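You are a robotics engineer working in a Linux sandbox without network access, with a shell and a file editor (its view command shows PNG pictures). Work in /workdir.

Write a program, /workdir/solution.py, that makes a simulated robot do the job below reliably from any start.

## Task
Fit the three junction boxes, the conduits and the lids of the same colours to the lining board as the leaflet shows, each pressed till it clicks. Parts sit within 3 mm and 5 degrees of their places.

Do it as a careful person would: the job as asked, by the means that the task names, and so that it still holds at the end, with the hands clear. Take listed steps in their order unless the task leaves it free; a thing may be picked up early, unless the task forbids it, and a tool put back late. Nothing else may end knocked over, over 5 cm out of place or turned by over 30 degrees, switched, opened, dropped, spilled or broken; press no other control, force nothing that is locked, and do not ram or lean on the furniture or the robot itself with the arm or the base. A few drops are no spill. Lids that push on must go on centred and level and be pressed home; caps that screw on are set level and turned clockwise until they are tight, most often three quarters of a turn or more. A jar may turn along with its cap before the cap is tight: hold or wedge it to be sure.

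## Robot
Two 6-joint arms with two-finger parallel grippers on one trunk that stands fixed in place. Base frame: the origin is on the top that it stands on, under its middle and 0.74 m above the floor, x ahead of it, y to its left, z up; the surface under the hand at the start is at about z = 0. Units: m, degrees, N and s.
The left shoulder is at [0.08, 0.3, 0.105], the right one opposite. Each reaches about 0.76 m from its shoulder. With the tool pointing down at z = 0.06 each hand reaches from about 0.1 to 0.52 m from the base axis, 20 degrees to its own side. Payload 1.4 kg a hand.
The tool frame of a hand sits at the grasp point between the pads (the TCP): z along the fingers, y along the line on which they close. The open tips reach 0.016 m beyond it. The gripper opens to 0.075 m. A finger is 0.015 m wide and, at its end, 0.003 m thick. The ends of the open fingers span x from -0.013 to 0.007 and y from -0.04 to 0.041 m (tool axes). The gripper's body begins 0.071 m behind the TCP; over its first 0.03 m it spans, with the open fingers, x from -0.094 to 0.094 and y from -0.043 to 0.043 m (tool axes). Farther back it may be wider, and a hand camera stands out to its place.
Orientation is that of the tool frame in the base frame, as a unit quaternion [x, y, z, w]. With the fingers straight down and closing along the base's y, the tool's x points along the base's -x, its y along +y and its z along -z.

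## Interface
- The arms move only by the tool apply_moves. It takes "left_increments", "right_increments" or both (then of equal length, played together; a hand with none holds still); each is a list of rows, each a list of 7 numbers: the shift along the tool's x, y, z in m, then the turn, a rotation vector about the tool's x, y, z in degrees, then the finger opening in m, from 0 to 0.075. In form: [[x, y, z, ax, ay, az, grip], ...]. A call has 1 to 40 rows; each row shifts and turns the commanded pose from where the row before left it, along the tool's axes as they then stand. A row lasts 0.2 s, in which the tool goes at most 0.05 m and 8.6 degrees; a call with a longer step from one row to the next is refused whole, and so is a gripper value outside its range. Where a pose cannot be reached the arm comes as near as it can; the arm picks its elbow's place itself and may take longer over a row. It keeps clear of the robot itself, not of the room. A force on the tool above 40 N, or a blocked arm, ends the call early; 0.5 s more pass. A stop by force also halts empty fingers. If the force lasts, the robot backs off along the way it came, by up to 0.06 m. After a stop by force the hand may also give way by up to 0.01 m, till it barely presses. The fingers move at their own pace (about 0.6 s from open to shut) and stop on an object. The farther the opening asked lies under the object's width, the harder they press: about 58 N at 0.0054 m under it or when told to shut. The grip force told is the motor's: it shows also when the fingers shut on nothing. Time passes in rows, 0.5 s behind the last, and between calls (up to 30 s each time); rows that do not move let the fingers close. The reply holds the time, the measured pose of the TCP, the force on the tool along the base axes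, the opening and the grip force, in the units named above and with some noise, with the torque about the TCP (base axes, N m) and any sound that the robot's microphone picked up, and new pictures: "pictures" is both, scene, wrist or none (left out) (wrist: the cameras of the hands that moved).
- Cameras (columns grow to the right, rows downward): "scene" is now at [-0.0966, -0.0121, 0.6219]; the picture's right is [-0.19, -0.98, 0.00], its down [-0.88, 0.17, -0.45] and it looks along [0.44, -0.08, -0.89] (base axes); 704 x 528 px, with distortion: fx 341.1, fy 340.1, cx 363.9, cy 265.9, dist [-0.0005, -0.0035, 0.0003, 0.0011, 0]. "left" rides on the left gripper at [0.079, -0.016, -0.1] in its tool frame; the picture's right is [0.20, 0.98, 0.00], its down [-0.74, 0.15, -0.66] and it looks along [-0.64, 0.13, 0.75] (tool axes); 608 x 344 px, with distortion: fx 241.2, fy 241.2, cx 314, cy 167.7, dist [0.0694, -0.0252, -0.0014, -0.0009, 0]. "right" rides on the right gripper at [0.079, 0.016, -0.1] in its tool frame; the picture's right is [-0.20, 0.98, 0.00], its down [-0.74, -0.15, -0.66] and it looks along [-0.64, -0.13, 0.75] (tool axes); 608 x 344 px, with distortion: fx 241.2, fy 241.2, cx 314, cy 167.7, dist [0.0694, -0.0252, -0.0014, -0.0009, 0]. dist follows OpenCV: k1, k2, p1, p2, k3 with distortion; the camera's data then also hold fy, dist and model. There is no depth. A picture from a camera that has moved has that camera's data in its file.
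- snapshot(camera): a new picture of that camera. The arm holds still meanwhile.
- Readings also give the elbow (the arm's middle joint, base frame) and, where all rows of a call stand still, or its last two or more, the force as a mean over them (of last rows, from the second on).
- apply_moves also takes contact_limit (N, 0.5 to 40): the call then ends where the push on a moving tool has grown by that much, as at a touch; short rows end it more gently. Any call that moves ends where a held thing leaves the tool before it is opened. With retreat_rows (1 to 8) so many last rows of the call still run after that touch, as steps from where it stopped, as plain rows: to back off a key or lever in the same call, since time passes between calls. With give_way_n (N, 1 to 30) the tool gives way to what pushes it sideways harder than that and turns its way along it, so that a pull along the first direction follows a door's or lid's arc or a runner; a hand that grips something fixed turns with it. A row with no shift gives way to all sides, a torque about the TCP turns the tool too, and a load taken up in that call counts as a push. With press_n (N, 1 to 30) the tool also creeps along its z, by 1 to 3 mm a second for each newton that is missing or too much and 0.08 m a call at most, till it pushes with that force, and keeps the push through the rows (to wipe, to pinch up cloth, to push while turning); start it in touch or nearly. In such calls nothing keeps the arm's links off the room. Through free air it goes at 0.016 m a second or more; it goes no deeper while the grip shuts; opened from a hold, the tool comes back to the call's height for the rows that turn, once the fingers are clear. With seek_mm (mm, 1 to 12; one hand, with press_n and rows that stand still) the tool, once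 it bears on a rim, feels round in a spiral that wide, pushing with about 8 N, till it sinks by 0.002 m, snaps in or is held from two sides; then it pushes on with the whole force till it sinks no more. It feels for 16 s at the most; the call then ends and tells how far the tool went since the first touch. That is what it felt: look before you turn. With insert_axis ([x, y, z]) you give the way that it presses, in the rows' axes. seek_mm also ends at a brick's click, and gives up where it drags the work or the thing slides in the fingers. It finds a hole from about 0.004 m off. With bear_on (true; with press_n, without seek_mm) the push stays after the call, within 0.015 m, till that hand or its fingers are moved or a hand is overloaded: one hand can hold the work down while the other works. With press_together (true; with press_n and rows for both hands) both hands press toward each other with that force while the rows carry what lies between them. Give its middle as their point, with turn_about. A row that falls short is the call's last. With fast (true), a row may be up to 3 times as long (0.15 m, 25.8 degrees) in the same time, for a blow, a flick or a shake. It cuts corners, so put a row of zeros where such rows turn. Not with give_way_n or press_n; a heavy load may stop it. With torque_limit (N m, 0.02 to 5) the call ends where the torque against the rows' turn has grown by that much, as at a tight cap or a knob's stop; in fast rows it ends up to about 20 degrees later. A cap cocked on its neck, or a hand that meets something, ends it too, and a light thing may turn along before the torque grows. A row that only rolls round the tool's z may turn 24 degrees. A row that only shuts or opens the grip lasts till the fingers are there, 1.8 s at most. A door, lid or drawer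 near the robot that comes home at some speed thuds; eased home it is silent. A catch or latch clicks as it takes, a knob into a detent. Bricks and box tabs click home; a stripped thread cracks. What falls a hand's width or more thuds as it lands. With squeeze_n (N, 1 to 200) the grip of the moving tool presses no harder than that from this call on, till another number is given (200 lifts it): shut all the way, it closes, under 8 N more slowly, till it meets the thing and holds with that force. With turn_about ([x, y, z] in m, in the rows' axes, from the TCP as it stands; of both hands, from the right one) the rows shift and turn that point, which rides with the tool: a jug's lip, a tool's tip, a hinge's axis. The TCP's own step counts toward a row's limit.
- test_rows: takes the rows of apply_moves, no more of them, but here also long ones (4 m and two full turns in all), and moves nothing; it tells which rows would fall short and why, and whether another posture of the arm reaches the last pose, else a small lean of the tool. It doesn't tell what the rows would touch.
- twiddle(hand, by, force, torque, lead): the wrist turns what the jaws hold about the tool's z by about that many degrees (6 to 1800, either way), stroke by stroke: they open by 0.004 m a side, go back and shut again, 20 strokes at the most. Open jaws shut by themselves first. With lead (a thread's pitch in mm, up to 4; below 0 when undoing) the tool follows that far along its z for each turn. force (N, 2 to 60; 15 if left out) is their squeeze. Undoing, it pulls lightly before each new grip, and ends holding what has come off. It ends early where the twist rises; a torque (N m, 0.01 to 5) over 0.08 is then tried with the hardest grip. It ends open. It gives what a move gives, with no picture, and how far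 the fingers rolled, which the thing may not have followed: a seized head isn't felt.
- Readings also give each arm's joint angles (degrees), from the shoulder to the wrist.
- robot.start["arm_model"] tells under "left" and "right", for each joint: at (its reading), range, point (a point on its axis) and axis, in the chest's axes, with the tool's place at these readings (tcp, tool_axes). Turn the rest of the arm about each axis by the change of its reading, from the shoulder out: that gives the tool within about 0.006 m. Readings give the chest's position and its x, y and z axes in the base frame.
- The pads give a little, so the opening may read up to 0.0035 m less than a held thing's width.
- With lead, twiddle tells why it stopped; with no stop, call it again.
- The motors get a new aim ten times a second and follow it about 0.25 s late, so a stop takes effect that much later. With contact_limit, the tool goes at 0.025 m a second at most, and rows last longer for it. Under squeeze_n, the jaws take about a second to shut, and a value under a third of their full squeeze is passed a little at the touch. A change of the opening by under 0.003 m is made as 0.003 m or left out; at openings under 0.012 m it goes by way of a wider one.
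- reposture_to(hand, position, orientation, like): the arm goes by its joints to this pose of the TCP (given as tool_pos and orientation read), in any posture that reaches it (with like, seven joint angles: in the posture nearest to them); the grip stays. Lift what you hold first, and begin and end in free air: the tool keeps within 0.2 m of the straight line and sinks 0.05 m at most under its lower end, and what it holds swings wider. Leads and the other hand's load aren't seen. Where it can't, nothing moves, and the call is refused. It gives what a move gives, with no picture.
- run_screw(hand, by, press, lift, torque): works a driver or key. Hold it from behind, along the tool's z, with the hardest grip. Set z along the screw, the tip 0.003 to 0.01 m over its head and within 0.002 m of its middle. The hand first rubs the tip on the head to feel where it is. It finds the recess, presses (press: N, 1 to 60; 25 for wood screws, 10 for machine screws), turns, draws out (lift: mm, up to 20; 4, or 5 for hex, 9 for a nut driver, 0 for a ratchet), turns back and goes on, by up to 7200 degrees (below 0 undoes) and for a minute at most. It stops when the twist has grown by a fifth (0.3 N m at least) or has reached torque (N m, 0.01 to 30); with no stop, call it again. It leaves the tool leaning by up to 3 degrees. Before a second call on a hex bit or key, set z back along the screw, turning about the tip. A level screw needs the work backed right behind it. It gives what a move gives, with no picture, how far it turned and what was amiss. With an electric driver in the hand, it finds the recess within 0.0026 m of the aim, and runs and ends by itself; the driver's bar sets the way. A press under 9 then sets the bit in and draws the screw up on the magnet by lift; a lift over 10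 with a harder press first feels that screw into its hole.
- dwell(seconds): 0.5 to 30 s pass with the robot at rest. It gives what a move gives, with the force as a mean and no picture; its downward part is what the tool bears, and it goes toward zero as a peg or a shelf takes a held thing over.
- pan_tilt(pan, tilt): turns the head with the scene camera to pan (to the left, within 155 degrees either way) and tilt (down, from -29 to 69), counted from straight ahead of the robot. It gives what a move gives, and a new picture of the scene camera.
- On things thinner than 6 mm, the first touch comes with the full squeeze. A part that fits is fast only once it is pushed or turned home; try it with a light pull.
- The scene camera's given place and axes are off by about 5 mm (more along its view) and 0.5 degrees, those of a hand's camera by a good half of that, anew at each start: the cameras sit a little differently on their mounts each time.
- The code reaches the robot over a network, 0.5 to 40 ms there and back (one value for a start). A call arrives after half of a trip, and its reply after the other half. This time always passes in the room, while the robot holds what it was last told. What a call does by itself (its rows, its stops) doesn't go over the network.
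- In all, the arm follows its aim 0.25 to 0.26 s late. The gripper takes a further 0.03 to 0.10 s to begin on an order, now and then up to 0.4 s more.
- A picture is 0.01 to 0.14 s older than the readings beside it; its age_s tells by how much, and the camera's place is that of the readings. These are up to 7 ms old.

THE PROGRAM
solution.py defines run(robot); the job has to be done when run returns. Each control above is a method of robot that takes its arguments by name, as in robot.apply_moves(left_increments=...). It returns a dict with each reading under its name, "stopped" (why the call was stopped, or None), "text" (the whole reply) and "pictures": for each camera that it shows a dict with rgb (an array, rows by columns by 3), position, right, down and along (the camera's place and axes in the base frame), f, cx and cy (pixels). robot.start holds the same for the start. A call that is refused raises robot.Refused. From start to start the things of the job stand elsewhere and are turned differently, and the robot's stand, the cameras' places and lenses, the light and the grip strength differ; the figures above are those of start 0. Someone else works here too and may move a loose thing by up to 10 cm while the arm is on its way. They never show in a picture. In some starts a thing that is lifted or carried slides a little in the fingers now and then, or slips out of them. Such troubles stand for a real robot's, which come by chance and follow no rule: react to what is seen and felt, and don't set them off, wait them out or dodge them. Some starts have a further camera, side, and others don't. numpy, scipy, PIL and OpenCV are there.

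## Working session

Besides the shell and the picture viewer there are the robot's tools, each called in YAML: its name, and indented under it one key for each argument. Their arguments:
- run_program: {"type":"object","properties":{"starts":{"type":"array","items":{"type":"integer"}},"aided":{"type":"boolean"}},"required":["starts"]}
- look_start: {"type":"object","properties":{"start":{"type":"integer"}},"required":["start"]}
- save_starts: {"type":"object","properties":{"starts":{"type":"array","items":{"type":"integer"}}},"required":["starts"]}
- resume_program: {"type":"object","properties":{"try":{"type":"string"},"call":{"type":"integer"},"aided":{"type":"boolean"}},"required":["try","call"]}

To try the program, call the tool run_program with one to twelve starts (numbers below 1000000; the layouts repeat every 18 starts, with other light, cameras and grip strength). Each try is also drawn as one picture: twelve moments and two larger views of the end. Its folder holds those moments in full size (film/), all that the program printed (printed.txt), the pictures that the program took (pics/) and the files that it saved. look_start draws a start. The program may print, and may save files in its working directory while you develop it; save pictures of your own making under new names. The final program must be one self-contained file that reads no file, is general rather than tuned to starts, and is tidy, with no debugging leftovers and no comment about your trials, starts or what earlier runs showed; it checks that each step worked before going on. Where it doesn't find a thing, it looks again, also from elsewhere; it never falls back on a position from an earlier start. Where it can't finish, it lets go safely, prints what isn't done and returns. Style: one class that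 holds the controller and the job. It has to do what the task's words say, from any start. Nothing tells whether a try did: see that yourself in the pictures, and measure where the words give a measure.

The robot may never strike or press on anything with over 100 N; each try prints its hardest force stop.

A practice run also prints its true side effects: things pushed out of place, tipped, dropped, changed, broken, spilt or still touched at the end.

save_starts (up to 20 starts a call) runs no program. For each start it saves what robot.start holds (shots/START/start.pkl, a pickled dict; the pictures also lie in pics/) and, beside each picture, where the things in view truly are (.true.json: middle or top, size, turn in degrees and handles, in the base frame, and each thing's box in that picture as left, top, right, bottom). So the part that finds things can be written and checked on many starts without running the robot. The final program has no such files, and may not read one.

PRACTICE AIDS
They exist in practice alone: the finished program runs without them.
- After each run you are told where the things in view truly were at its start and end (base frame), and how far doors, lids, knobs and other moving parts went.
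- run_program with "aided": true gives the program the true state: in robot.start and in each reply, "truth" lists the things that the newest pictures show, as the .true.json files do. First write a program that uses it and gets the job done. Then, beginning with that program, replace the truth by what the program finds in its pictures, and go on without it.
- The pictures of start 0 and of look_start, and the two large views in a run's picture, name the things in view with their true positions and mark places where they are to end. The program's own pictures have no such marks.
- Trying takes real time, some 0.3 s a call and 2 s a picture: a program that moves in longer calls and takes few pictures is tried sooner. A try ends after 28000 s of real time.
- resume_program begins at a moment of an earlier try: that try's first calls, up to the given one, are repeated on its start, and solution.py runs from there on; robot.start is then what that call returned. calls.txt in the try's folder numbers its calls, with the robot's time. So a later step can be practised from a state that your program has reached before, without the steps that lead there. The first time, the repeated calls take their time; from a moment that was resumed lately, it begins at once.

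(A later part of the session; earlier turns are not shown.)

```bash
cd /workdir && cat src/e_survey.py src/f_motion.py
```

```text
    # ------------------------------------------------------------ finding things

    def survey(self):
        """Park both arms and find everything loose with the head camera; what it misses keeps its last known pose."""
        self.park()
        pictures = self.look_round()
        if self.board.pose is None:
            self.find_board(pictures)
        for picture in pictures:
            self.sight(picture, self.board)
        earlier = [(part, part.pose) for part in self.parts if part.pose is None or part.pose[2, 3] < BOARD_TOP - 0.005]
        for part, _ in earlier:
            part.pose = None
        self.find_leaflet(pictures)
        self.find_rack(pictures)
        self.find_parts(pictures)
        if self.missing():
            self.park(posture=REARED)
            self.find_parts(self.look_round())
        for part, pose in earlier:
            if part.pose is None:
                part.pose = pose

    def search(self, part):
        """Look over the table for a part with the hands' cameras."""
        for hand, (radius, azimuth) in product(SIDE, ((0.5, 60), (0.5, 20), (0.5, -20), (0.3, -50))):
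            self.take_up(hand)
            place = shift(0.06, 0.3 * SIDE[hand]) @ rz(azimuth * SIDE[hand]) @ shift(radius)
            self.travel(hand, self.viewpoint(hand, place[:3, 3]))
            self.find_parts([self.take_picture(hand)])
            if part.pose is not None:
                return
        raise Setback('it is not to be seen')

    def missing(self):
        return [part for part in self.parts if part.pose is None]

    def find_parts(self, pictures):
        for part in self.missing():
            if part.material in COLOURS:
                self.find_coloured(pictures, part)
        self.find_conduits(pictures, [part for part in self.missing() if part.kind == 'conduit'])

    def look_round(self):
        pictures = []
        for pan in (38, -38, 0):
            self.robot.pan_tilt(pan=pan, tilt=55)
            self.reply = self.robot.dwell(seconds=0.5)
            pictures.append(self.take_picture('scene'))
        return pictures

    @staticmethod
    def best_picture(pictures, pose):
        """The picture that shows this pose nearest to its middle."""
        places = np.array([(inv(picture.pose) @ pose)[:3, 3] for picture in pictures])
        return pictures[np.argmax(places[:, 2] / norm(places))]

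    def find_board(self, pictures):
        """The board is a wooden rectangle with three holes and a coloured label beside each."""
        grid, resample = plan_view(pictures, BOARD_TOP, 0.006)
        patches = [(WOOD, -1, -135, 135, -220, 220), (WOOD, 2, -115, 115, -200, 200)]
        for colour, (x, y) in HOLES.items():
            label = np.sign(y) * 173
            patches += [(WOOD, -3, x - 24, x + 24, y - 24, y + 24), (colour, 20, x - 20, x + 20, label - 6, label + 6)]
        views = [resample([picture.looks[material] for picture in pictures]) for material in range(WOOD + 1)]
        self.board.pose = best_overlay(views, grid, patches, range(0, 360, 5))[1]
        self.board.doubt = spread((12, 12, 0.01), (0.001, 0.001, 3))
        if not self.sight(pictures[-1], self.board):
            self.board.pose = None
            raise Setback('the board is not to be seen')
        self.board.doubt = FIXED

    def hidden(self, pictures, resample, things):
        """Plan view of where these things cover the table."""
        return resample([render(picture, [(thing.model, inv(picture.pose) @ thing.pose) for thing in things], 2)[2] >= 0
                         for picture in pictures])

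    def find_leaflet(self, pictures):
        """The leaflet is told by its drawings of the boxes, which lie at two heights."""
        views, patches = [], []
        for height, x, half, places in ((0.225, 29, 8, (21, -82, -182)), (0.177, 3, 12, (55, -45, -146))):
            grid, resample = plan_view(pictures, height, 0.004)
            for colour, y in zip(COLOURS, places):
                patches += [(len(views), weight, x - r, x + r, y - r, y + r) for weight, r in ((1.2, half), (-0.2, 2 * half))]
                views.append(resample([picture.looks[colour] for picture in pictures]))
        score, pose = best_overlay(views, grid, patches, range(-40, 41, 2))
        if score > 0.3:
            self.leaflet.pose = shift(z=-height) @ pose

    def find_rack(self, pictures):
        """The rack is the wood that is left over."""
        grid, resample = plan_view(pictures, 0.01, 0.004)
        free = 1 - self.hidden(pictures, resample, self.standing(self.rack))
        wood = resample([picture.looks[WOOD] for picture in pictures]) * free
        tubes = ridges(resample([picture.light for picture in pictures]), 0.004) * (1 - wood) * free
        patches = [(0, 2, -42, 42, -88, 88), (0, -1, -60, 60, -105, 105), (1, 0.6, -42, 42, -88, 88)]
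        score, pose = best_overlay([wood, tubes], grid, patches, range(-90, 90, 3))
        if score > 0.3:
            self.rack.pose, self.rack.doubt = shift(z=-0.01) @ pose, spread((4, 4, 0.1), (0.1, 0.1, 1.5))
            self.sight(self.best_picture(pictures, self.rack.pose), self.rack, least=0.3)

    def find_coloured(self, pictures, part):
        """Put a box or lid on the unclaimed blob of its colour that its outline covers best."""
        colour, cell, best = part.material, 0.002, 0
        grid, resample = plan_view(pictures, 0.0, cell)
        own = cv2.morphologyEx(resample([picture.looks[colour] for picture in pictures]), cv2.MORPH_CLOSE, disc(13))
        unclear = resample([np.maximum(picture.looks[:WOOD].sum(0), ramp(-picture.light, -3.6, -3.2)) for picture in pictures])
        claimed = [thing for thing in self.standing() if thing is self.leaflet or getattr(thing, 'material', None) == colour]
        evidence = (own - 1 + np.maximum(own, unclear)) * (1 - self.hidden(pictures, resample, claimed + self.arms(pictures)))
        _, _, stats, centres = cv2.connectedComponentsWithStats((evidence > 0).astype(np.uint8))
        for column, row in centres[1:][stats[1:, cv2.CC_STAT_AREA] * cell ** 2 > 0.001].astype(int):
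            spot = shift(*grid[row, column])
            eye = self.best_picture(pictures, spot).pose[:3, 3]
            window = np.s_[max(row - 60, 0):row + 60, max(column - 60, 0):column + 60]
            for pose in spot @ rz(np.arange(0, 90, 10)) @ shift(z=part.rest):
                corners = move(pose, part.model.corners)
                shadow = (eye + (corners - eye) * eye[2] / (eye[2] - corners[:, 2:]))[:, :2]
                middle, outline = shadow.mean(0), np.zeros((101, 101), np.float32)
                cv2.fillConvexPoly(outline, cv2.convexHull(((shadow - middle) / cell + 50.5)[:, ::-1].astype(np.int32)), 1)
                score = cv2.filter2D(evidence[window], -1, outline, borderType=cv2.BORDER_CONSTANT)
                if score.max() > max(best, 0.4 * outline.sum()):
                    offset = (grid[window].reshape(-1, 3)[score.argmax(), :2] - middle) * (1 - pose[2, 3] / eye[2])
                    best, part.pose = score.max(), shift(*offset) @ pose
        if best:
            part.doubt = spread((3, 3, 0.3), (0.1, 0.1, 6))
            self.sight(self.best_picture(pictures, part.pose), part, part.guesses, 0.3)
            part.doubt = ON_TABLE

    def find_conduits(self, pictures, parts):
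        """Conduits are grey ridges that are lighter than the table beside them; the longest is taken first."""
        height, cell = 0.016, 0.003
        grid, resample = plan_view(pictures, height, cell)
        light = resample([picture.light for picture in pictures])
        grey = 1 - resample([np.minimum(picture.looks[:WOOD + 1].sum(0), 1) for picture in pictures])
        on_rack = cv2.erode(self.hidden(pictures, resample, [thing for thing in self.standing() if thing is self.rack]), disc(5))
        covered = self.hidden(pictures, resample, self.standing(self.rack) + self.arms(pictures))
        evidence = (2 * np.maximum(ridges(light, cell), on_rack) * grey - 1) * (1 - covered)
        evidence[(light == 0) | (np.hypot(grid[..., 0], abs(grid[..., 1]) - 0.3) > 0.72)] = -1
        for part in sorted(parts, key=lambda part: -part.length):
            half = 500 * part.length
            patches = [(0, 1, -half, half, -4, 4), (1, -0.5, half + 5, half + 35, -4, 4), (1, -0.5, -half - 35, -half - 5, -4, 4)]
            score, pose = best_overlay([evidence, np.maximum(evidence, 0)], grid, patches, range(0, 180, 3))
            if score > 0.15:
                local = move(inv(pose), grid)
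                evidence[(abs(local[..., 0]) < part.length / 2 + 0.01) & (abs(local[..., 1]) < 0.012)] = -0.5
                part.pose = pose
                self.lay_down(part, self.best_picture(pictures, pose).pose[:3, 3], 0.005)

    def lay_down(self, part, eye, above):
        """Slide a conduit along the lines of sight till it rests on the table or the rack."""
        places = np.linspace(-0.5, 0.5, 41) * part.length
        seen = move(part.pose, np.outer(places, (1, 0, 0)))
        heights = np.full(len(places), part.rest)
        for _ in range(2):
            points = eye + (seen - eye) * ((heights + above - eye[2]) / (seen[:, 2] - eye[2]))[:, None]
            props = np.full(len(places), part.rest)
            if self.rack.pose is not None:
                x, y, _ = abs(move(inv(self.rack.pose), points)).T
                props += (y < 0.088) * (x < 0.04) * np.where(x > 0.024, 0.012, 0.003)
            slopes = np.linspace(-0.25, 0.25, 101)
            middles = (props - np.outer(slopes, places)).max(1)
            best = np.argmin(middles + 1e-4 * abs(slopes))
            heights = middles[best] + slopes[best] * places
        along = points[-1] - points[0]
        part.pose = shift(*points[20, :2], heights[20]) @ rz(np.degrees(np.arctan2(along[1], along[0]))) @ ry(-np.degrees(slopes[best]))
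        height, tilt = (4, 3) if props.max() > part.rest else (1, 1)
        part.doubt = spread((8, 6, height), (0.01, tilt, 0.6 / part.length))

    # ------------------------------------------------------------ moving

    def play(self, hand, poses, **options):
        """Lead an arm's aim through these poses; False if the robot stopped on the way."""
        rows, fell_short = [], False
        for pose in poses:
            step = between(self.aim[hand], pose)
            offset, turned = step[:3].round(4), np.degrees(step[3:]).round(1)
            self.aim[hand] = self.aim[hand] @ twist(np.r_[offset, np.radians(turned)])
            rows.append([*offset.tolist(), *turned.tolist(), self.opening[hand]])
        for first in range(0, len(rows), 40):
            self.reply = self.robot.apply_moves(**{hand + '_increments': rows[first:first + 40]}, pictures='none', **options)
            fell_short |= 'out of reach' in self.reply['text']
            for sound in re.findall('snap|click|pop', self.reply.get('heard', '')):
                self.clicked = sound != 'pop'
            if self.reply['stopped']:
                break
        if fell_short or self.reply['stopped']:
            self.aim[hand] = self.reading(hand)
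        return not self.reply['stopped']

    def follow(self, hand, waypoints, step=0.035, **options):
        """Turn the joints evenly from each waypoint to the next."""
        path, poses = np.array([inverse(hand, self.aim[hand]), *waypoints]), []
        if not (path[1:, 2] > STRETCHED).all():
            raise Setback('a pose is out of reach')
        for a, b in zip(path, path[1:]):
            fine = forward(hand, np.linspace(a, b, 21))
            distance, angle = apart(fine[:-1], fine[1:])
            count = int(20 * max(distance.max() / step, angle.max() / 8)) + 1
            poses += list(forward(hand, np.linspace(a, b, count + 1)[1:])) + [fine[-1]] * (count > 1)
        return self.play(hand, poses, **options)

    def glide(self, hand, *tools, step=0.01, **options):
        """Move the tool straight from pose to pose, leading each joint by as much as its friction holds it back."""
        stops, waypoints = [self.tool_pose(hand), *tools], []
        for a, b in zip(stops, stops[1:]):
            count = int(apart(a, b)[0] / step) + 1
            path = self.joints_for(hand, a @ twist(np.linspace(0, 1, count + 1)[:, None] * between(a, b)))
            waypoints += list(path[1:] + abs(FRICTION) * np.tanh((path[1:] - path[0]) / 0.15))
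        return self.follow(hand, waypoints, **options)

    def reach(self, hand, tool):
        """Glide to a pose and make up for what the arm trails behind; False if something holds it back."""
        self.glide(hand, tool)
        for _ in range(2):
            if 0.003 < apart(self.tool_pose(hand), tool)[0] < 0.02 and self.reply[hand + '_force'][2] < 12:
                self.follow(hand, [inverse(hand, self.aim[hand]) + self.joints_for(hand, tool) - self.joints(hand)] * 3)
        return apart(self.tool_pose(hand), tool)[0] < 0.006

    def settle(self, hand, tool):
        """Bring the tool exactly to a nearby pose in free air: a fading shake frees the joints from their friction."""
        goal = self.joints_for(hand, tool)
        fade = np.linspace(2, 0, 11) * (-1) ** np.arange(11)
        for _ in range(3):
            if not self.follow(hand, [goal, *(goal + np.outer(fade, FRICTION))]):
                raise Setback('the arm was stopped')
            self.aim[hand] = self.reading(hand)
            distance, angle = apart(self.tool_pose(hand), tool)
            if distance < 0.0012 and angle < 0.4:
                return

    def pushing(self, hand, joints, grasp, force):
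        """The aim at which the soft joints, held at these angles, push a grasped part straight down."""
        nudged = joints[..., None, :] + np.degrees(1e-4) * np.eye(7, 6, -1)
        heights = (self.tool_pose(hand, nudged) @ inv(grasp)[..., None, :, :])[..., 2, 3]
        return joints - np.degrees(force * (heights[..., 1:] - heights[..., :1]) / 1e-4 / STIFFNESS)

    def bear_down(self, part, poses, force, shake):
        """Push a held part down along these poses; a shake overcomes the joints' friction."""
        path = self.pushing(part.holder, self.joints_for(part.holder, poses @ part.grasp), part.grasp, force)
        return self.follow(part.holder, np.clip(path + np.outer(shake * (-1) ** np.arange(len(path)), FRICTION), LOWEST, HIGHEST))

    def set_fingers(self, hand, opening):
        self.opening[hand] = float(np.clip(opening, 0, WIDEST))
        self.play(hand, [self.aim[hand]] * 3)

    def room(self, hand, joints, gap, things, load=None, most=0.03):
        """How far the arm, the hand and its load stay from these things, for each row of joint angles."""
        spheres, tools = hand_spheres(hand, gap), self.tool_pose(hand, joints)
        room = np.minimum(clearance(things, move(tools, spheres[:, :3]), spheres[:, 3], most), fold_room(hand, joints))
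        room = np.minimum(room, clearance(things, arm_spheres(hand, joints + self.error[hand][:6]), 0.045, most))
        if load is not None:
            points = move(tools @ inv(load.grasp), load.model.points[::len(load.model.points) // 120])
            room = np.minimum(room, np.minimum(clearance(things, points, 0, most), off_upper_arm(hand, joints, points).min(-1) - 0.045))
        return room

    def travel(self, hand, goal):
        """Go to these joint angles by the lowest of some arches that keeps clear of everything."""
        if np.isnan(goal).any():
            raise Setback('a pose is out of reach')
        if hand in self.parked:
            self.parked.remove(hand)
            self.follow(hand, [np.r_[REARED[0] * SIDE[hand], TUCKED], np.r_[goal[0], TUCKED]])
        start, choices = self.joints(hand), []
        arches = sorted(((a, b) for a in (0, 6, 14, 25) for b in (0, 6, 14, 25)), key=sum)
        routes = [[raised(start, a)] * (a > 0) + [raised(goal, b)] * (b > 0) + [goal] for a, b in arches]
        routes += [[raised(start, a), np.r_[start[0], TUCKED[:4], start[5]], np.r_[goal[0], TUCKED[:4], goal[5]], raised(goal, a), goal]
                   for a in (12, 0)]
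        for route in routes:
            path = np.vstack([np.linspace(a, b, int(abs(b - a).max() / 3) + 3) for a, b in zip([start] + route, route)])
            room = self.room(hand, path, self.reply[hand + '_finger_gap'], self.standing(), self.load(hand))
            gone = np.r_[0, np.cumsum(norm(np.diff(forward(hand, path)[:, :3, 3], axis=0)))]
            needed = np.minimum(0.028, np.minimum(room[0] + 0.3 * gone, room[-1] + 0.3 * (gone[-1] - gone)) - 0.003)
            choices.append(((needed - room).max(), route))
            if choices[-1][0] <= 0:
                break
        if not self.follow(hand, min(choices, key=lambda choice: choice[0])[1]):
            raise Setback('the arm was stopped')

    def park(self, hands=tuple(SIDE), posture=PARKED):
        """Fold arms away to the rear, where they hide little and are in nobody's way."""
        for hand in hands:
            goal = np.r_[posture[0] * SIDE[hand], posture[1:]]
            if hand not in self.parked:
                self.travel(hand, np.r_[self.joints(hand)[0], TUCKED])
                self.follow(hand, [np.r_[goal[0], TUCKED]])
                self.parked.add(hand)
            if abs(self.joints(hand) - goal).max() > 15:
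                self.follow(hand, [goal])

    def viewpoint(self, hand, point, roll=0.0):
        """Joint angles from which a hand's camera sees this point from well above everything."""
        base = shift(0.06, 0.3 * SIDE[hand])
        x, y = point[:2] - base[:2, 3]
        radii = np.clip(np.hypot(x, y) - 0.12, 0.2, 0.42) - np.arange(0, 0.2, 0.02)
        tools = base @ rz(np.degrees(np.arctan2(y, x))) @ shift(radii[:, None], 0, 0.17) @ ry(-np.arange(0, 41, 4)) @ rz(roll) @ DOWN
        joints = self.joints_for(hand, tools).reshape(-1, 6)
        joints = joints[slack(joints) > 4]
        return joints[np.argmax(self.room(hand, joints, WIDEST, self.standing(), most=0.05).round(3))]

    def vantage(self, hand, part, tool):
        """Joint angles near a grasp from which the camera looks steeply down on the part, or on one end of a long one."""
        slides = np.linspace(-1, 1, 15) * (0.6 * part.length + 0.06) if part.length else 0
        slide, lift, lean, roll = (axis.ravel() for axis in np.meshgrid(
            slides, part.hover + np.array([0.015, 0.04, 0.07]), np.arange(-30, 31, 10), (0, -40, 40, -80, 80)))
        tools = shift(z=lift) @ part.pose @ shift(slide) @ inv(part.pose) @ tool @ ry(lean) @ rz(roll)
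        joints = self.joints_for(hand, tools)
        able = slack(joints) > 1
        if not able.any():
            raise Setback('it is out of reach')
        joints, cameras = joints[able], tools[able] @ inv(self.fingers[hand])
        places = np.outer((-1, 1), (part.length / 2, max(part.length / 2 - 0.05, 0)))
        marks = move(part.pose, part.model.corners.mean(0) + np.outer(places, (1, 0, 0)))
        seen, sight_lines = move(inv(cameras), marks), cameras[:, None, :3, 3] - marks
        x, y = seen[..., 0] / seen[..., 2], seen[..., 1] / seen[..., 2]
        along = marks[:, None] + np.linspace(0.08, 0.7, 8)[:, None] * sight_lines[:, :, None]
        hidden = ramp(-clearance(self.standing(part), along, 0), -0.006, 0)
        cost = 3 * (ramp(abs(x), 0.7, 1.1) + ramp(abs(y + 0.35), 0.15, 0.35) + hidden) + norm(sight_lines[..., :2]) / sight_lines[..., 2]
        cost = (cost[:, ::2] + 3 * ramp(abs(y[:, 1::2]), 0.6, 0.75)).min(1) + norm(joints - self.joints_for(hand, tool)) / 100
        cost += 20 * ramp(-self.room(hand, joints, WIDEST, self.standing()), -0.015, 0)
        return joints[cost.argmin()]

    def take_up(self, hand):
        """Make this the working arm; the first time, learn its errors from some views of the board."""
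        self.park([other for other in SIDE if other != hand])
        if hand in self.calibrated:
            return
        seen, fingers_seen = 0, False
        for y, roll in ((0, 0), (-0.12, 35), (0.12, -35), (0, 20), (0.12, 0), (-0.12, 0)):
            self.travel(hand, self.viewpoint(hand, move(self.board.pose, np.array([0, y, 0]))[0], roll))
            picture = self.take_picture(hand)
            fingers_seen = fingers_seen or self.sight_fingers(picture)
            seen += self.sight(picture, self.board)
            if seen == 3:
                self.calibrated.add(hand)
                return
        raise Setback("the hand's camera does not find the board")
```

```bash
cd /workdir && cat src/g_plan.py src/h_handle.py dev/final_tail.py dev/z_dev.py dev/r3.py dev/sumlog.sh
```

```text
    # ------------------------------------------------------------ planning

    def seat(self, part):
        return self.board.pose @ part.seat

    @staticmethod
    def backed_off(tool, distance):
        """The tool moved as nearly upward as it can with a part between its fingers."""
        up = np.array([0, 0, 1]) - tool[..., 2:3, 1] * tool[..., :3, 1]
        return shift(*np.moveaxis(distance * up / norm(up)[..., None], -1, 0)) @ tool

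    def rate(self, hand, part, site, grasps, force=0):
        """For each grasp of a part: what it costs to hold or press the part so at this site, and which of its like turns is best."""
        tools = site @ part.alike[:, None] @ grasps
        stack = self.joints_for(hand, np.array([self.backed_off(tools, lift) for lift in (0, 0.006, 0.02, part.hover)]))
        pressing = self.pushing(hand, stack[0], grasps, force)
        spare, cost = np.minimum(slack(stack).min(0), slack(pressing) + 4), np.full(tools.shape[:2], np.inf)
        able = spare > 2
        if able.any():
            room = self.room(hand, stack[:, able], part.width + 0.005, self.standing(part))
            _, shoulder, elbow, pitch, side, _ = stack[0, able].T
            lean = 180 - shoulder - elbow - pitch
            cost[able] = (2 * ramp(-spare[able], -12, -2) ** 2 + ((lean - 10) / 30) ** 2 + (side / 30) ** 2 + 2 * ramp(-elbow, -75, -35) ** 2
                          + 4 * ramp(-room[1:].min(0), -0.01, 0) ** 2 + np.interp(room.min(0), (-0.012, -0.002, 0.001), (50, 10, 0))
                          + 20 * ramp(-fold_room(hand, pressing[able]), -0.03, 0.02) ** 2 * (force > 0))
        cost += (grasps[:, 0, 3] / 0.04) ** 2 * (part.kind == 'conduit')
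        return SimpleNamespace(site=site, cost=cost.min(0), turn=part.alike[cost.argmin(0)])

    def free_sites(self, part):
        """Poses on the table between the arms where a part can be put down to be taken anew."""
        headings = np.arange(0, 360, 45) if part.kind == 'box' else np.arange(0, 180, 45) if part.kind == 'conduit' else [0]
        x, y = np.mgrid[0.1:0.5:0.02, -0.5:0.51:0.05].reshape(2, -1)
        sites = (shift(x, y, part.rest)[:, None] @ rz(headings))
        things = self.standing(part)
        points = move(shift(z=0.001) @ sites, part.model.points[::len(part.model.points) // 60])
        free = clearance(things, points, 0, table=False).min(1)
        order = np.argsort(abs(y) - 8 * free)
        chosen = []
        for index in order[free[order] > 0.012]:
            if len(chosen) < 4 and all(np.hypot(x[index] - x[other], y[index] - y[other]) > 0.08 for other in chosen):
                chosen.append(index)
        return sites[chosen].reshape(-1, 4, 4)

    def plan(self, part):
        """The cheapest way to carry a part to its seat, or to a site from where that goes better; grasps that failed cost more."""
        def best_carry(source, target):
            costs = {hand: source[hand].cost + target[hand].cost for hand in SIDE}
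            hand = min(SIDE, key=lambda hand: costs[hand].min())
            index = costs[hand].argmin()
            return SimpleNamespace(cost=costs[hand][index], hand=hand, grasp=part.grasps[index], turn=source[hand].turn[index],
                                   target=target[hand].site @ target[hand].turn[index], final=target is seat)

        here = {hand: self.rate(hand, part, part.pose, part.grasps) for hand in SIDE}
        seat = {hand: self.rate(hand, part, self.seat(part), part.grasps, 22) for hand in SIDE}
        for failed in part.failures:
            distance, angle = apart(failed.grasp, part.grasps)
            here[failed.hand].cost += 0.7 * len(part.failures) * ramp(-angle - 1000 * distance, -50, 0)
        best = best_carry(here, seat)
        if best.cost > min(seat[hand].cost.min() for hand in SIDE) + min(here[hand].cost.min() for hand in SIDE) + 3:
            for site in self.free_sites(part):
                there = {hand: self.rate(hand, part, site, part.grasps) for hand in SIDE}
                carry = best_carry(here, there)
                carry.cost += best_carry(there, seat).cost + 1.5
                best = min(best, carry, key=lambda carry: carry.cost)
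        if best.cost > 40:
            raise Setback('no hand can take it there')
        part.plans.append(best)
        return best

    # ------------------------------------------------------------ handling

    def held_pose(self, part):
        return self.tool_pose(part.holder) @ inv(part.grasp)

    def opening_for(self, hand, part, tool):
        """An opening that leaves the fingers as far from the part as from its neighbours."""
        joints = self.joints_for(hand, np.array([self.backed_off(tool, lift) for lift in (0.006, 0.02, part.hover)]))
        room = self.room(hand, joints, part.width, self.standing(part)).min()
        return part.width + np.clip(np.nan_to_num(room), 0.005, 0.018)

    def inspect(self, hand, part, joints, by_end=False):
        """Look at a loose part with the hand's camera."""
        self.travel(hand, joints)
        if not self.sight(self.take_picture(hand), part, part.guesses, by_end=by_end):
            part.pose = None
            raise Setback('it is not where it was seen')

    def approach(self, part):
        """Hover over a part with the hand that suits it, and measure its pose; returns the plan for carrying it."""
        carry, conduit = self.plan(part), part.kind == 'conduit'
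        for _ in range(3):
            hand, tool = carry.hand, part.pose @ carry.turn @ carry.grasp
            self.take_up(hand)
            self.opening[hand] = WIDEST
            self.inspect(hand, part, self.vantage(hand, part, tool), conduit)
            carry = self.plan(part)
            if carry.hand == hand:
                break
        else:
            raise Setback('neither hand suits it')
        if conduit:
            part.doubt = np.minimum(part.doubt, spread((0.3, 6, 2), 3))
        tool = part.pose @ carry.turn @ carry.grasp
        self.opening[hand] = self.opening_for(hand, part, tool)
        self.inspect(hand, part, self.joints_for(hand, self.backed_off(tool, part.hover)))
        return carry

    def pick_up(self, part, carry):
        hand, tool = carry.hand, part.pose @ carry.turn @ carry.grasp
        self.settle(hand, self.backed_off(tool, part.hover))
        if not self.reach(hand, tool):
            raise Setback('the fingers met something')
        self.set_fingers(hand, 0)
        if not self.holds(hand, part):
            part.pose = None
            raise Setback('the fingers missed it')
        part.holder = hand
        part.grasp = part.taken = carry.grasp @ twist(between(tool, self.tool_pose(hand)) * (1, 0, 1, 0, 1, 0))
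        self.glide(hand, shift(z=0.8 * part.hover) @ self.tool_pose(hand))

    def holds(self, hand, part):
        return abs(self.reply[hand + '_finger_gap'] - part.width + 0.001) < 0.004

    def line_up(self, hand, part, pose):
        """Bring a held part exactly to a pose over the board, looking at both."""
        for _ in range(4):
            picture = self.take_picture(hand)
            if not self.holds(hand, part) or not self.sight_load(picture, part):
                raise Setback('it is not seen in the hand')
            self.sight(picture, self.board)
            miss = between(pose, self.held_pose(part))
            if norm(miss[:2]) < 0.0012 and abs(miss[2]) < 0.004 and np.degrees(norm(miss[3:])) < 1:
                return
            self.settle(hand, pose @ part.grasp)

    def feel_in(self, part, seat, reach):
        """Circle a part under a light push at the height where it may get caught, so that it drops in."""
        time, phase = np.linspace(0, 1, 22), np.arange(22) * 2 * np.pi / 7
        swell = np.minimum(np.minimum(1, 0.3 + 2 * time), 4 * (1 - time))
        x, y = reach * swell * np.array(part.sway)[:, None] * (np.cos(phase), np.sin(phase))
        self.bear_down(part, seat @ shift(x, y, part.catch - 0.002) @ rz(2 * swell * np.sin(0.7 * phase)), 3, 1.2 * swell)

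    def is_down(self, part):
        return self.held_pose(part)[2, 3] - self.seat(part)[2, 3] < 0.005

    def press(self, part, seat):
        """Push a part down harder and harder, rocking it at last, till it clicks. Without a click, try it with a light pull."""
        still = np.array([seat] * 6)
        rocking = seat @ twist(np.outer(0.05 * np.sin(np.linspace(0, 2 * np.pi, 13)), np.r_[0, 0, 0, part.grasp[:3, 1]]))
        self.bear_down(part, shift(z=np.linspace(part.catch - 0.003, 0, 6)) @ seat, 4, 0.5)
        for force, poses in (*product((8, 12, 16, 20, 25), [still]), *product((25, 30, 35), [rocking])):
            self.bear_down(part, poses, force, np.linspace(1, 0, len(poses)))
            if self.clicked:
                break
            if not self.is_down(part):
                return False
        else:
            self.bear_down(part, shift(z=0.004) @ still, -4, np.linspace(1, 0, 6))
            if not self.is_down(part):
                raise Setback('it does not click home')
        self.bear_down(part, still[:3], 1, 0)
        return True

    def let_go(self, hand, part):
        tool = self.tool_pose(hand)
        part.pose, part.holder = self.held_pose(part), None
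        self.set_fingers(hand, self.opening_for(hand, part, tool))
        self.glide(hand, self.backed_off(self.tool_pose(hand), part.hover))

    def set_down(self, hand, part, site):
        self.travel(hand, self.joints_for(hand, shift(z=0.03) @ site @ part.grasp))
        if not self.holds(hand, part):
            raise Setback('it slipped out of the hand')
        self.sight_load(self.take_picture(hand), part)
        self.settle(hand, shift(z=0.016) @ site @ part.grasp)
        self.glide(hand, shift(z=-0.004) @ site @ part.grasp, step=0.004)
        self.let_go(hand, part)
        part.pose, part.doubt = site, ON_TABLE

    def insert(self, hand, part, seat):
        x, y, z = self.board.pose[:3, :3] @ part.gate
        self.travel(hand, self.joints_for(hand, shift(x, y, z + 0.012) @ seat @ part.grasp))
        for reach in (1, 1.4, 1.8):
            self.line_up(hand, part, shift(x, y, z) @ seat)
            self.clicked = False
            self.glide(hand, *shift((x, 0), (y, 0), part.catch + np.array([0.006, -0.001])) @ seat @ part.grasp, step=0.004)
            self.feel_in(part, seat, reach)
            if self.press(part, seat):
                self.let_go(hand, part)
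                return
            self.glide(hand, shift(x, y, z + 0.004) @ seat @ part.grasp)
        raise Setback('it does not go in')

    def check(self, hand, part, seat):
        """See that a part which has been let go sits in its place."""
        for again in (False, True):
            part.pose, part.doubt = seat, spread((2, 2, 2), (2, 2, 2))
            if again:
                self.travel(hand, self.vantage(hand, part, seat @ part.grasp))
            picture = self.take_picture(hand)
            self.sight(picture, self.board)
            if self.sight(picture, part, part.guesses):
                distance, angle = apart(seat, part.pose)
                if distance < 0.003 and angle < 5:
                    part.pose, part.doubt, part.fitted = seat, spread(0.5, 0.5), True
                    return
        raise Setback('it does not sit in its place')

    def fit(self, part):
        """Carry a part to its seat, by way of the table if it has to be taken anew, and press it home."""
        for _ in range(4):
            carry = self.approach(part)
            self.pick_up(part, carry)
            if carry.final:
                self.insert(carry.hand, part, carry.target)
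                self.check(carry.hand, part, carry.target)
                return
            self.set_down(carry.hand, part, carry.target)
        raise Setback('no grasp takes it to its seat')

    # ------------------------------------------------------------ the whole job

    def free_hands(self):
        """Draw the hands up, and put down on the table whatever they hold."""
        for hand in set(SIDE) - self.parked:
            part = self.load(hand)
            if part is not None and not self.holds(hand, part):
                part.pose = part.holder = None
            if self.load(hand) is None:
                self.set_fingers(hand, max(self.opening[hand], self.reply[hand + '_finger_gap'] + 0.005))
            above = self.backed_off(self.tool_pose(hand), 0.04)
            if above[2, 3] < 0.16 and slack(self.joints_for(hand, above)) > -3:
                self.glide(hand, above)
            if self.load(hand) is not None:
                options = [self.rate(hand, part, site, part.grasp[None]) for site in (*self.free_sites(part), part.pose)]
                best = min(options, key=lambda option: option.cost[0] + 5 * (option is options[-1]))
                self.set_down(hand, part, best.site @ best.turn[0])

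    @staticmethod
    def note(part, setback):
        print(f'{part.name}: {setback}')

    def persist(self, part):
        """Fit a part; after each setback, clear the hands and survey the table anew."""
        for attempt in range(8):
            try:
                if attempt:
                    self.free_hands()
                if attempt or self.board.pose is None:
                    self.survey()
                if part.pose is None:
                    self.search(part)
                self.fit(part)
                return True
            except Setback as setback:
                self.note(part, setback)
                part.failures += part.plans[-1:]
        return False

    def stand_down(self):
        """End with empty hands, folded away; a part that can be carried nowhere is lowered where it is."""
        for _ in range(2):
            try:
                self.free_hands()
                self.park()
                return
            except Setback:
                for part in filter(None, map(self.load, SIDE)):
                    below = shift(z=part.rest - self.held_pose(part)[2, 3]) @ self.tool_pose(part.holder)
                    self.glide(part.holder, below, contact_limit=8)
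                    self.let_go(part.holder, part)

    def work(self):
        for part in self.parts:
            if not self.persist(part):
                break
        self.stand_down()
        left = [part.name for part in self.parts if not part.fitted]
        print('Not done: ' + ', '.join(left) if left else 'All parts are fitted.')


def run(robot):
    Fitter(robot).work()

# ---- dev logging
import pickle,time
np.set_printoptions(precision=2,suppress=True,linewidth=200)
_log=open('log.txt','w');T0=time.time()
def log(*a): print(*a,file=_log,flush=True)
def xyz(T): return np.r_[T[:3,3]*1000,Rotation.from_matrix(T[:3,:3]).as_euler('xyz',degrees=True)].round(1)
class Spy:
    def __init__(s,r): s.r=r;s.start=r.start;s.n=0;s.shot=None;s.F=[];s.np=0
    def __getattr__(s,k):
        def f(**kw):
            s.n+=1;r=getattr(s.r,k)(**kw)
            if k=='snapshot': s.shot=r['pictures'][kw['camera']];s.truth=r.get('truth');s.np+=1
            else:
                ex={a:b for a,b in r.items() if a not in s.start and a!='truth' and 'joints allow' not in a and 'mean' not in a and 'stop' not in a}
                if kw.get('left_increments') or kw.get('right_increments'): s.last=[r[h+'_force'] for h in SIDE if h+'_increments' in kw][0];s.F.append(s.last)
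                if ex or r['stopped']: log('   #%d'%s.n,k,{a:b for a,b in kw.items() if 'incr' not in a and a!='pictures'},'STOP' if r['stopped'] else '',r['stopped'] or '',ex)
            return r
        return f
class Dev(Fitter):
    shots=[]
    def take_picture(s,camera):
        p=super().take_picture(camera);p.id=len(s.shots)
        s.shots.append(dict(shot={k:v for k,v in s.robot.shot.items() if k!='rgb'},jpg=cv2.imencode('.png',s.robot.shot['rgb'])[1],camera=camera,call=s.robot.n,truth=s.robot.truth,state=s.state(),notes=[]))
        return p
    def state(s):
        import copy
        return copy.deepcopy(dict(things={t.name:{k:v for k,v in vars(t).items() if k in('pose','doubt','holder','grasp','taken','fitted','failures')} for t in [s.board,s.rack,s.leaflet]+s.parts},
            me={k:getattr(s,k) for k in('error','doubt','last_place','mount','fingers','calibrated','parked','opening','aim')},reply={k:v for k,v in s.reply.items() if k not in('pictures','truth')}))
    def sight(s,p,t,*a,**k):
        before=t.pose;c=p.pose;LAST.clear();r=super().sight(p,t,*a,**k)
        f=max(LAST,key=lambda f:f.fit) if LAST else None
        log('  pic%d #%d sight'%(p.id,s.robot.n),t.name,r,'fit',' '.join('%.2f'%x.fit for x in LAST),f and f.count,'moved',xyz(inv(before)@t.pose),'cam',xyz(inv(c)@p.pose))
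        s.shots[p.id]['notes'].append((t.name,f and f.pose,r));return r
    def sight_load(s,p,t):
        g=t.taken;LAST.clear();r=super().sight_load(p,t)
        f=min(LAST,key=lambda f:sum(apart(f.pose,s.fingers[p.camera]@inv(t.grasp)))) if r else max(LAST,key=lambda f:f.fit)
        log('  pic%d load'%p.id,r,'fit %.2f'%f.fit,len(LAST),'in tool',xyz(inv(t.grasp)@g));s.shots[p.id]['notes'].append((t.name,f.pose,r));return r
    def sight_fingers(s,p):
        LAST.clear();r=super().sight_fingers(p);f=max(LAST,key=lambda f:f.fit);log('  pic%d fingers fit %.2f'%(p.id,f.fit),f.count,xyz(s.mount[p.camera]@s.fingers[p.camera]));s.shots[p.id]['notes'].append(('fingers',f.pose,r));return r
    def settle(s,h,T,*a,**k):
        n=s.robot.n;super().settle(h,T,*a,**k);log('  settle',s.robot.n-n,'err',xyz(shift(*(s.tool_pose(h)-T)[:3,3]))[:3],'%.2f'%apart(s.tool_pose(h),T)[1])
    def glide(s,h,*a,**k):
        T=a[-1];r=super().glide(h,*a,**k);log('  #%d glide'%s.robot.n,r,'err',xyz(shift(*(s.tool_pose(h)-T)[:3,3]))[:3],'%.2f'%apart(s.tool_pose(h),T)[1],'F',s.reply[h+'_force']);return r
    def off(s,p,T=None):
        T=s.held_pose(p) if T is None else T
        return xyz(inv(s.seat(p))@T@inv(min(p.alike,key=lambda A:apart(s.seat(p)@A,T)[1])))
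    def bear_down(s,p,poses,force,shake):
        r=super().bear_down(p,poses,force,shake)
        log('  #%d bear'%s.robot.n,force,r,'CLICK'*s.clicked,s.off(p),'F',s.reply[p.holder+'_force']);return r
    def reach(s,h,T):
        r=super().reach(h,T);log('  #%d reach'%s.robot.n,r,'err',xyz(shift(*(s.tool_pose(h)-T)[:3,3]))[:3],'F',s.reply[h+'_force']);return r
    def note(s,p,e): log('SETBACK #%d'%s.robot.n,p.name,e);print('SETBACK #%d'%s.robot.n,p.name,e)
    def vantage(s,h,p,T):
        q=super().vantage(h,p,T);log('  vantage',(q-s.joints_for(h,T)).round(0));return q
    def set_fingers(s,h,o):
        super().set_fingers(h,o);log('  #%d fingers'%s.robot.n,round(o,4),s.reply[h+'_finger_gap'],s.reply[h+'_grip_force'])
    def plan(s,p):
        t=time.time();c=super().plan(p);q=s.joints_for(c.hand,p.pose@c.turn@c.grasp)
        log(' plan',p.name,c.hand,'final' if c.final else 'stage %s'%xyz(c.target),'cost %.1f'%c.cost,'q',q.round(0),'->',s.joints_for(c.hand,c.target@c.grasp).round(0),'%.1fs'%(time.time()-t));return c
    def check(s,h,p,T):
        super().check(h,p,T);log(' CHECK',p.name,'t',s.reply['t'],'real %.0f'%(time.time()-T0))
    def save(s): pickle.dump(s.shots,open('shots.pkl','wb'))
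LAST=[];_track=track
def track(*a,**k):
    r=_track(*a,**k);LAST.append(r);return r
def restore(F,path,pic):
    st=pickle.load(open('/workdir/runs/'+path+'/shots.pkl','rb'))[pic]['state']
    for t in [F.board,F.rack,F.leaflet]+F.parts: vars(t).update(st['things'][t.name])
    vars(F).update(st['me'])
def resumed(robot,run,pic):
    st=pickle.load(open('/workdir/shots/13/start.pkl','rb'))
    S=Spy(robot);S.start=st;F=Dev(S);restore(F,run,pic);F.reply=dict(F.reply,**{k:v for k,v in pickle.load(open('/workdir/runs/'+run+'/shots.pkl','rb'))[pic]['state']['reply'].items()});return F
def run(robot):
    F=Dev(Spy(robot))
    try: F.work()
    finally: F.save()
#!/bin/bash
# per run: setbacks, stops, retries, click forces
for d in /workdir/runs/$1_start*; do echo "== $(basename $d) $(grep CHECK $d/log.txt | wc -l) checks, $(grep CHECK $d/log.txt | tail -1 | sed 's/.* t /t /')  clicks at: $(awk '/bear 3 /{n++; c=0} /bear/&&/CLICK/&&!c{printf "%s ",$3; c=1} /CHECK/{if(n>1)printf "(%d tries) ",n; if(!c)printf "NONE "; n=0}' $d/log.txt)"; grep -n "SETBACK\|STOP\|heard': '[^s]" $d/log.txt | sed 's/  */ /g; s/; the commanded.*//' | cut -c1-170 | head -${2:-8}; done
```

```bash
cd /workdir && ./mk r3
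```

```text
(no output)
```

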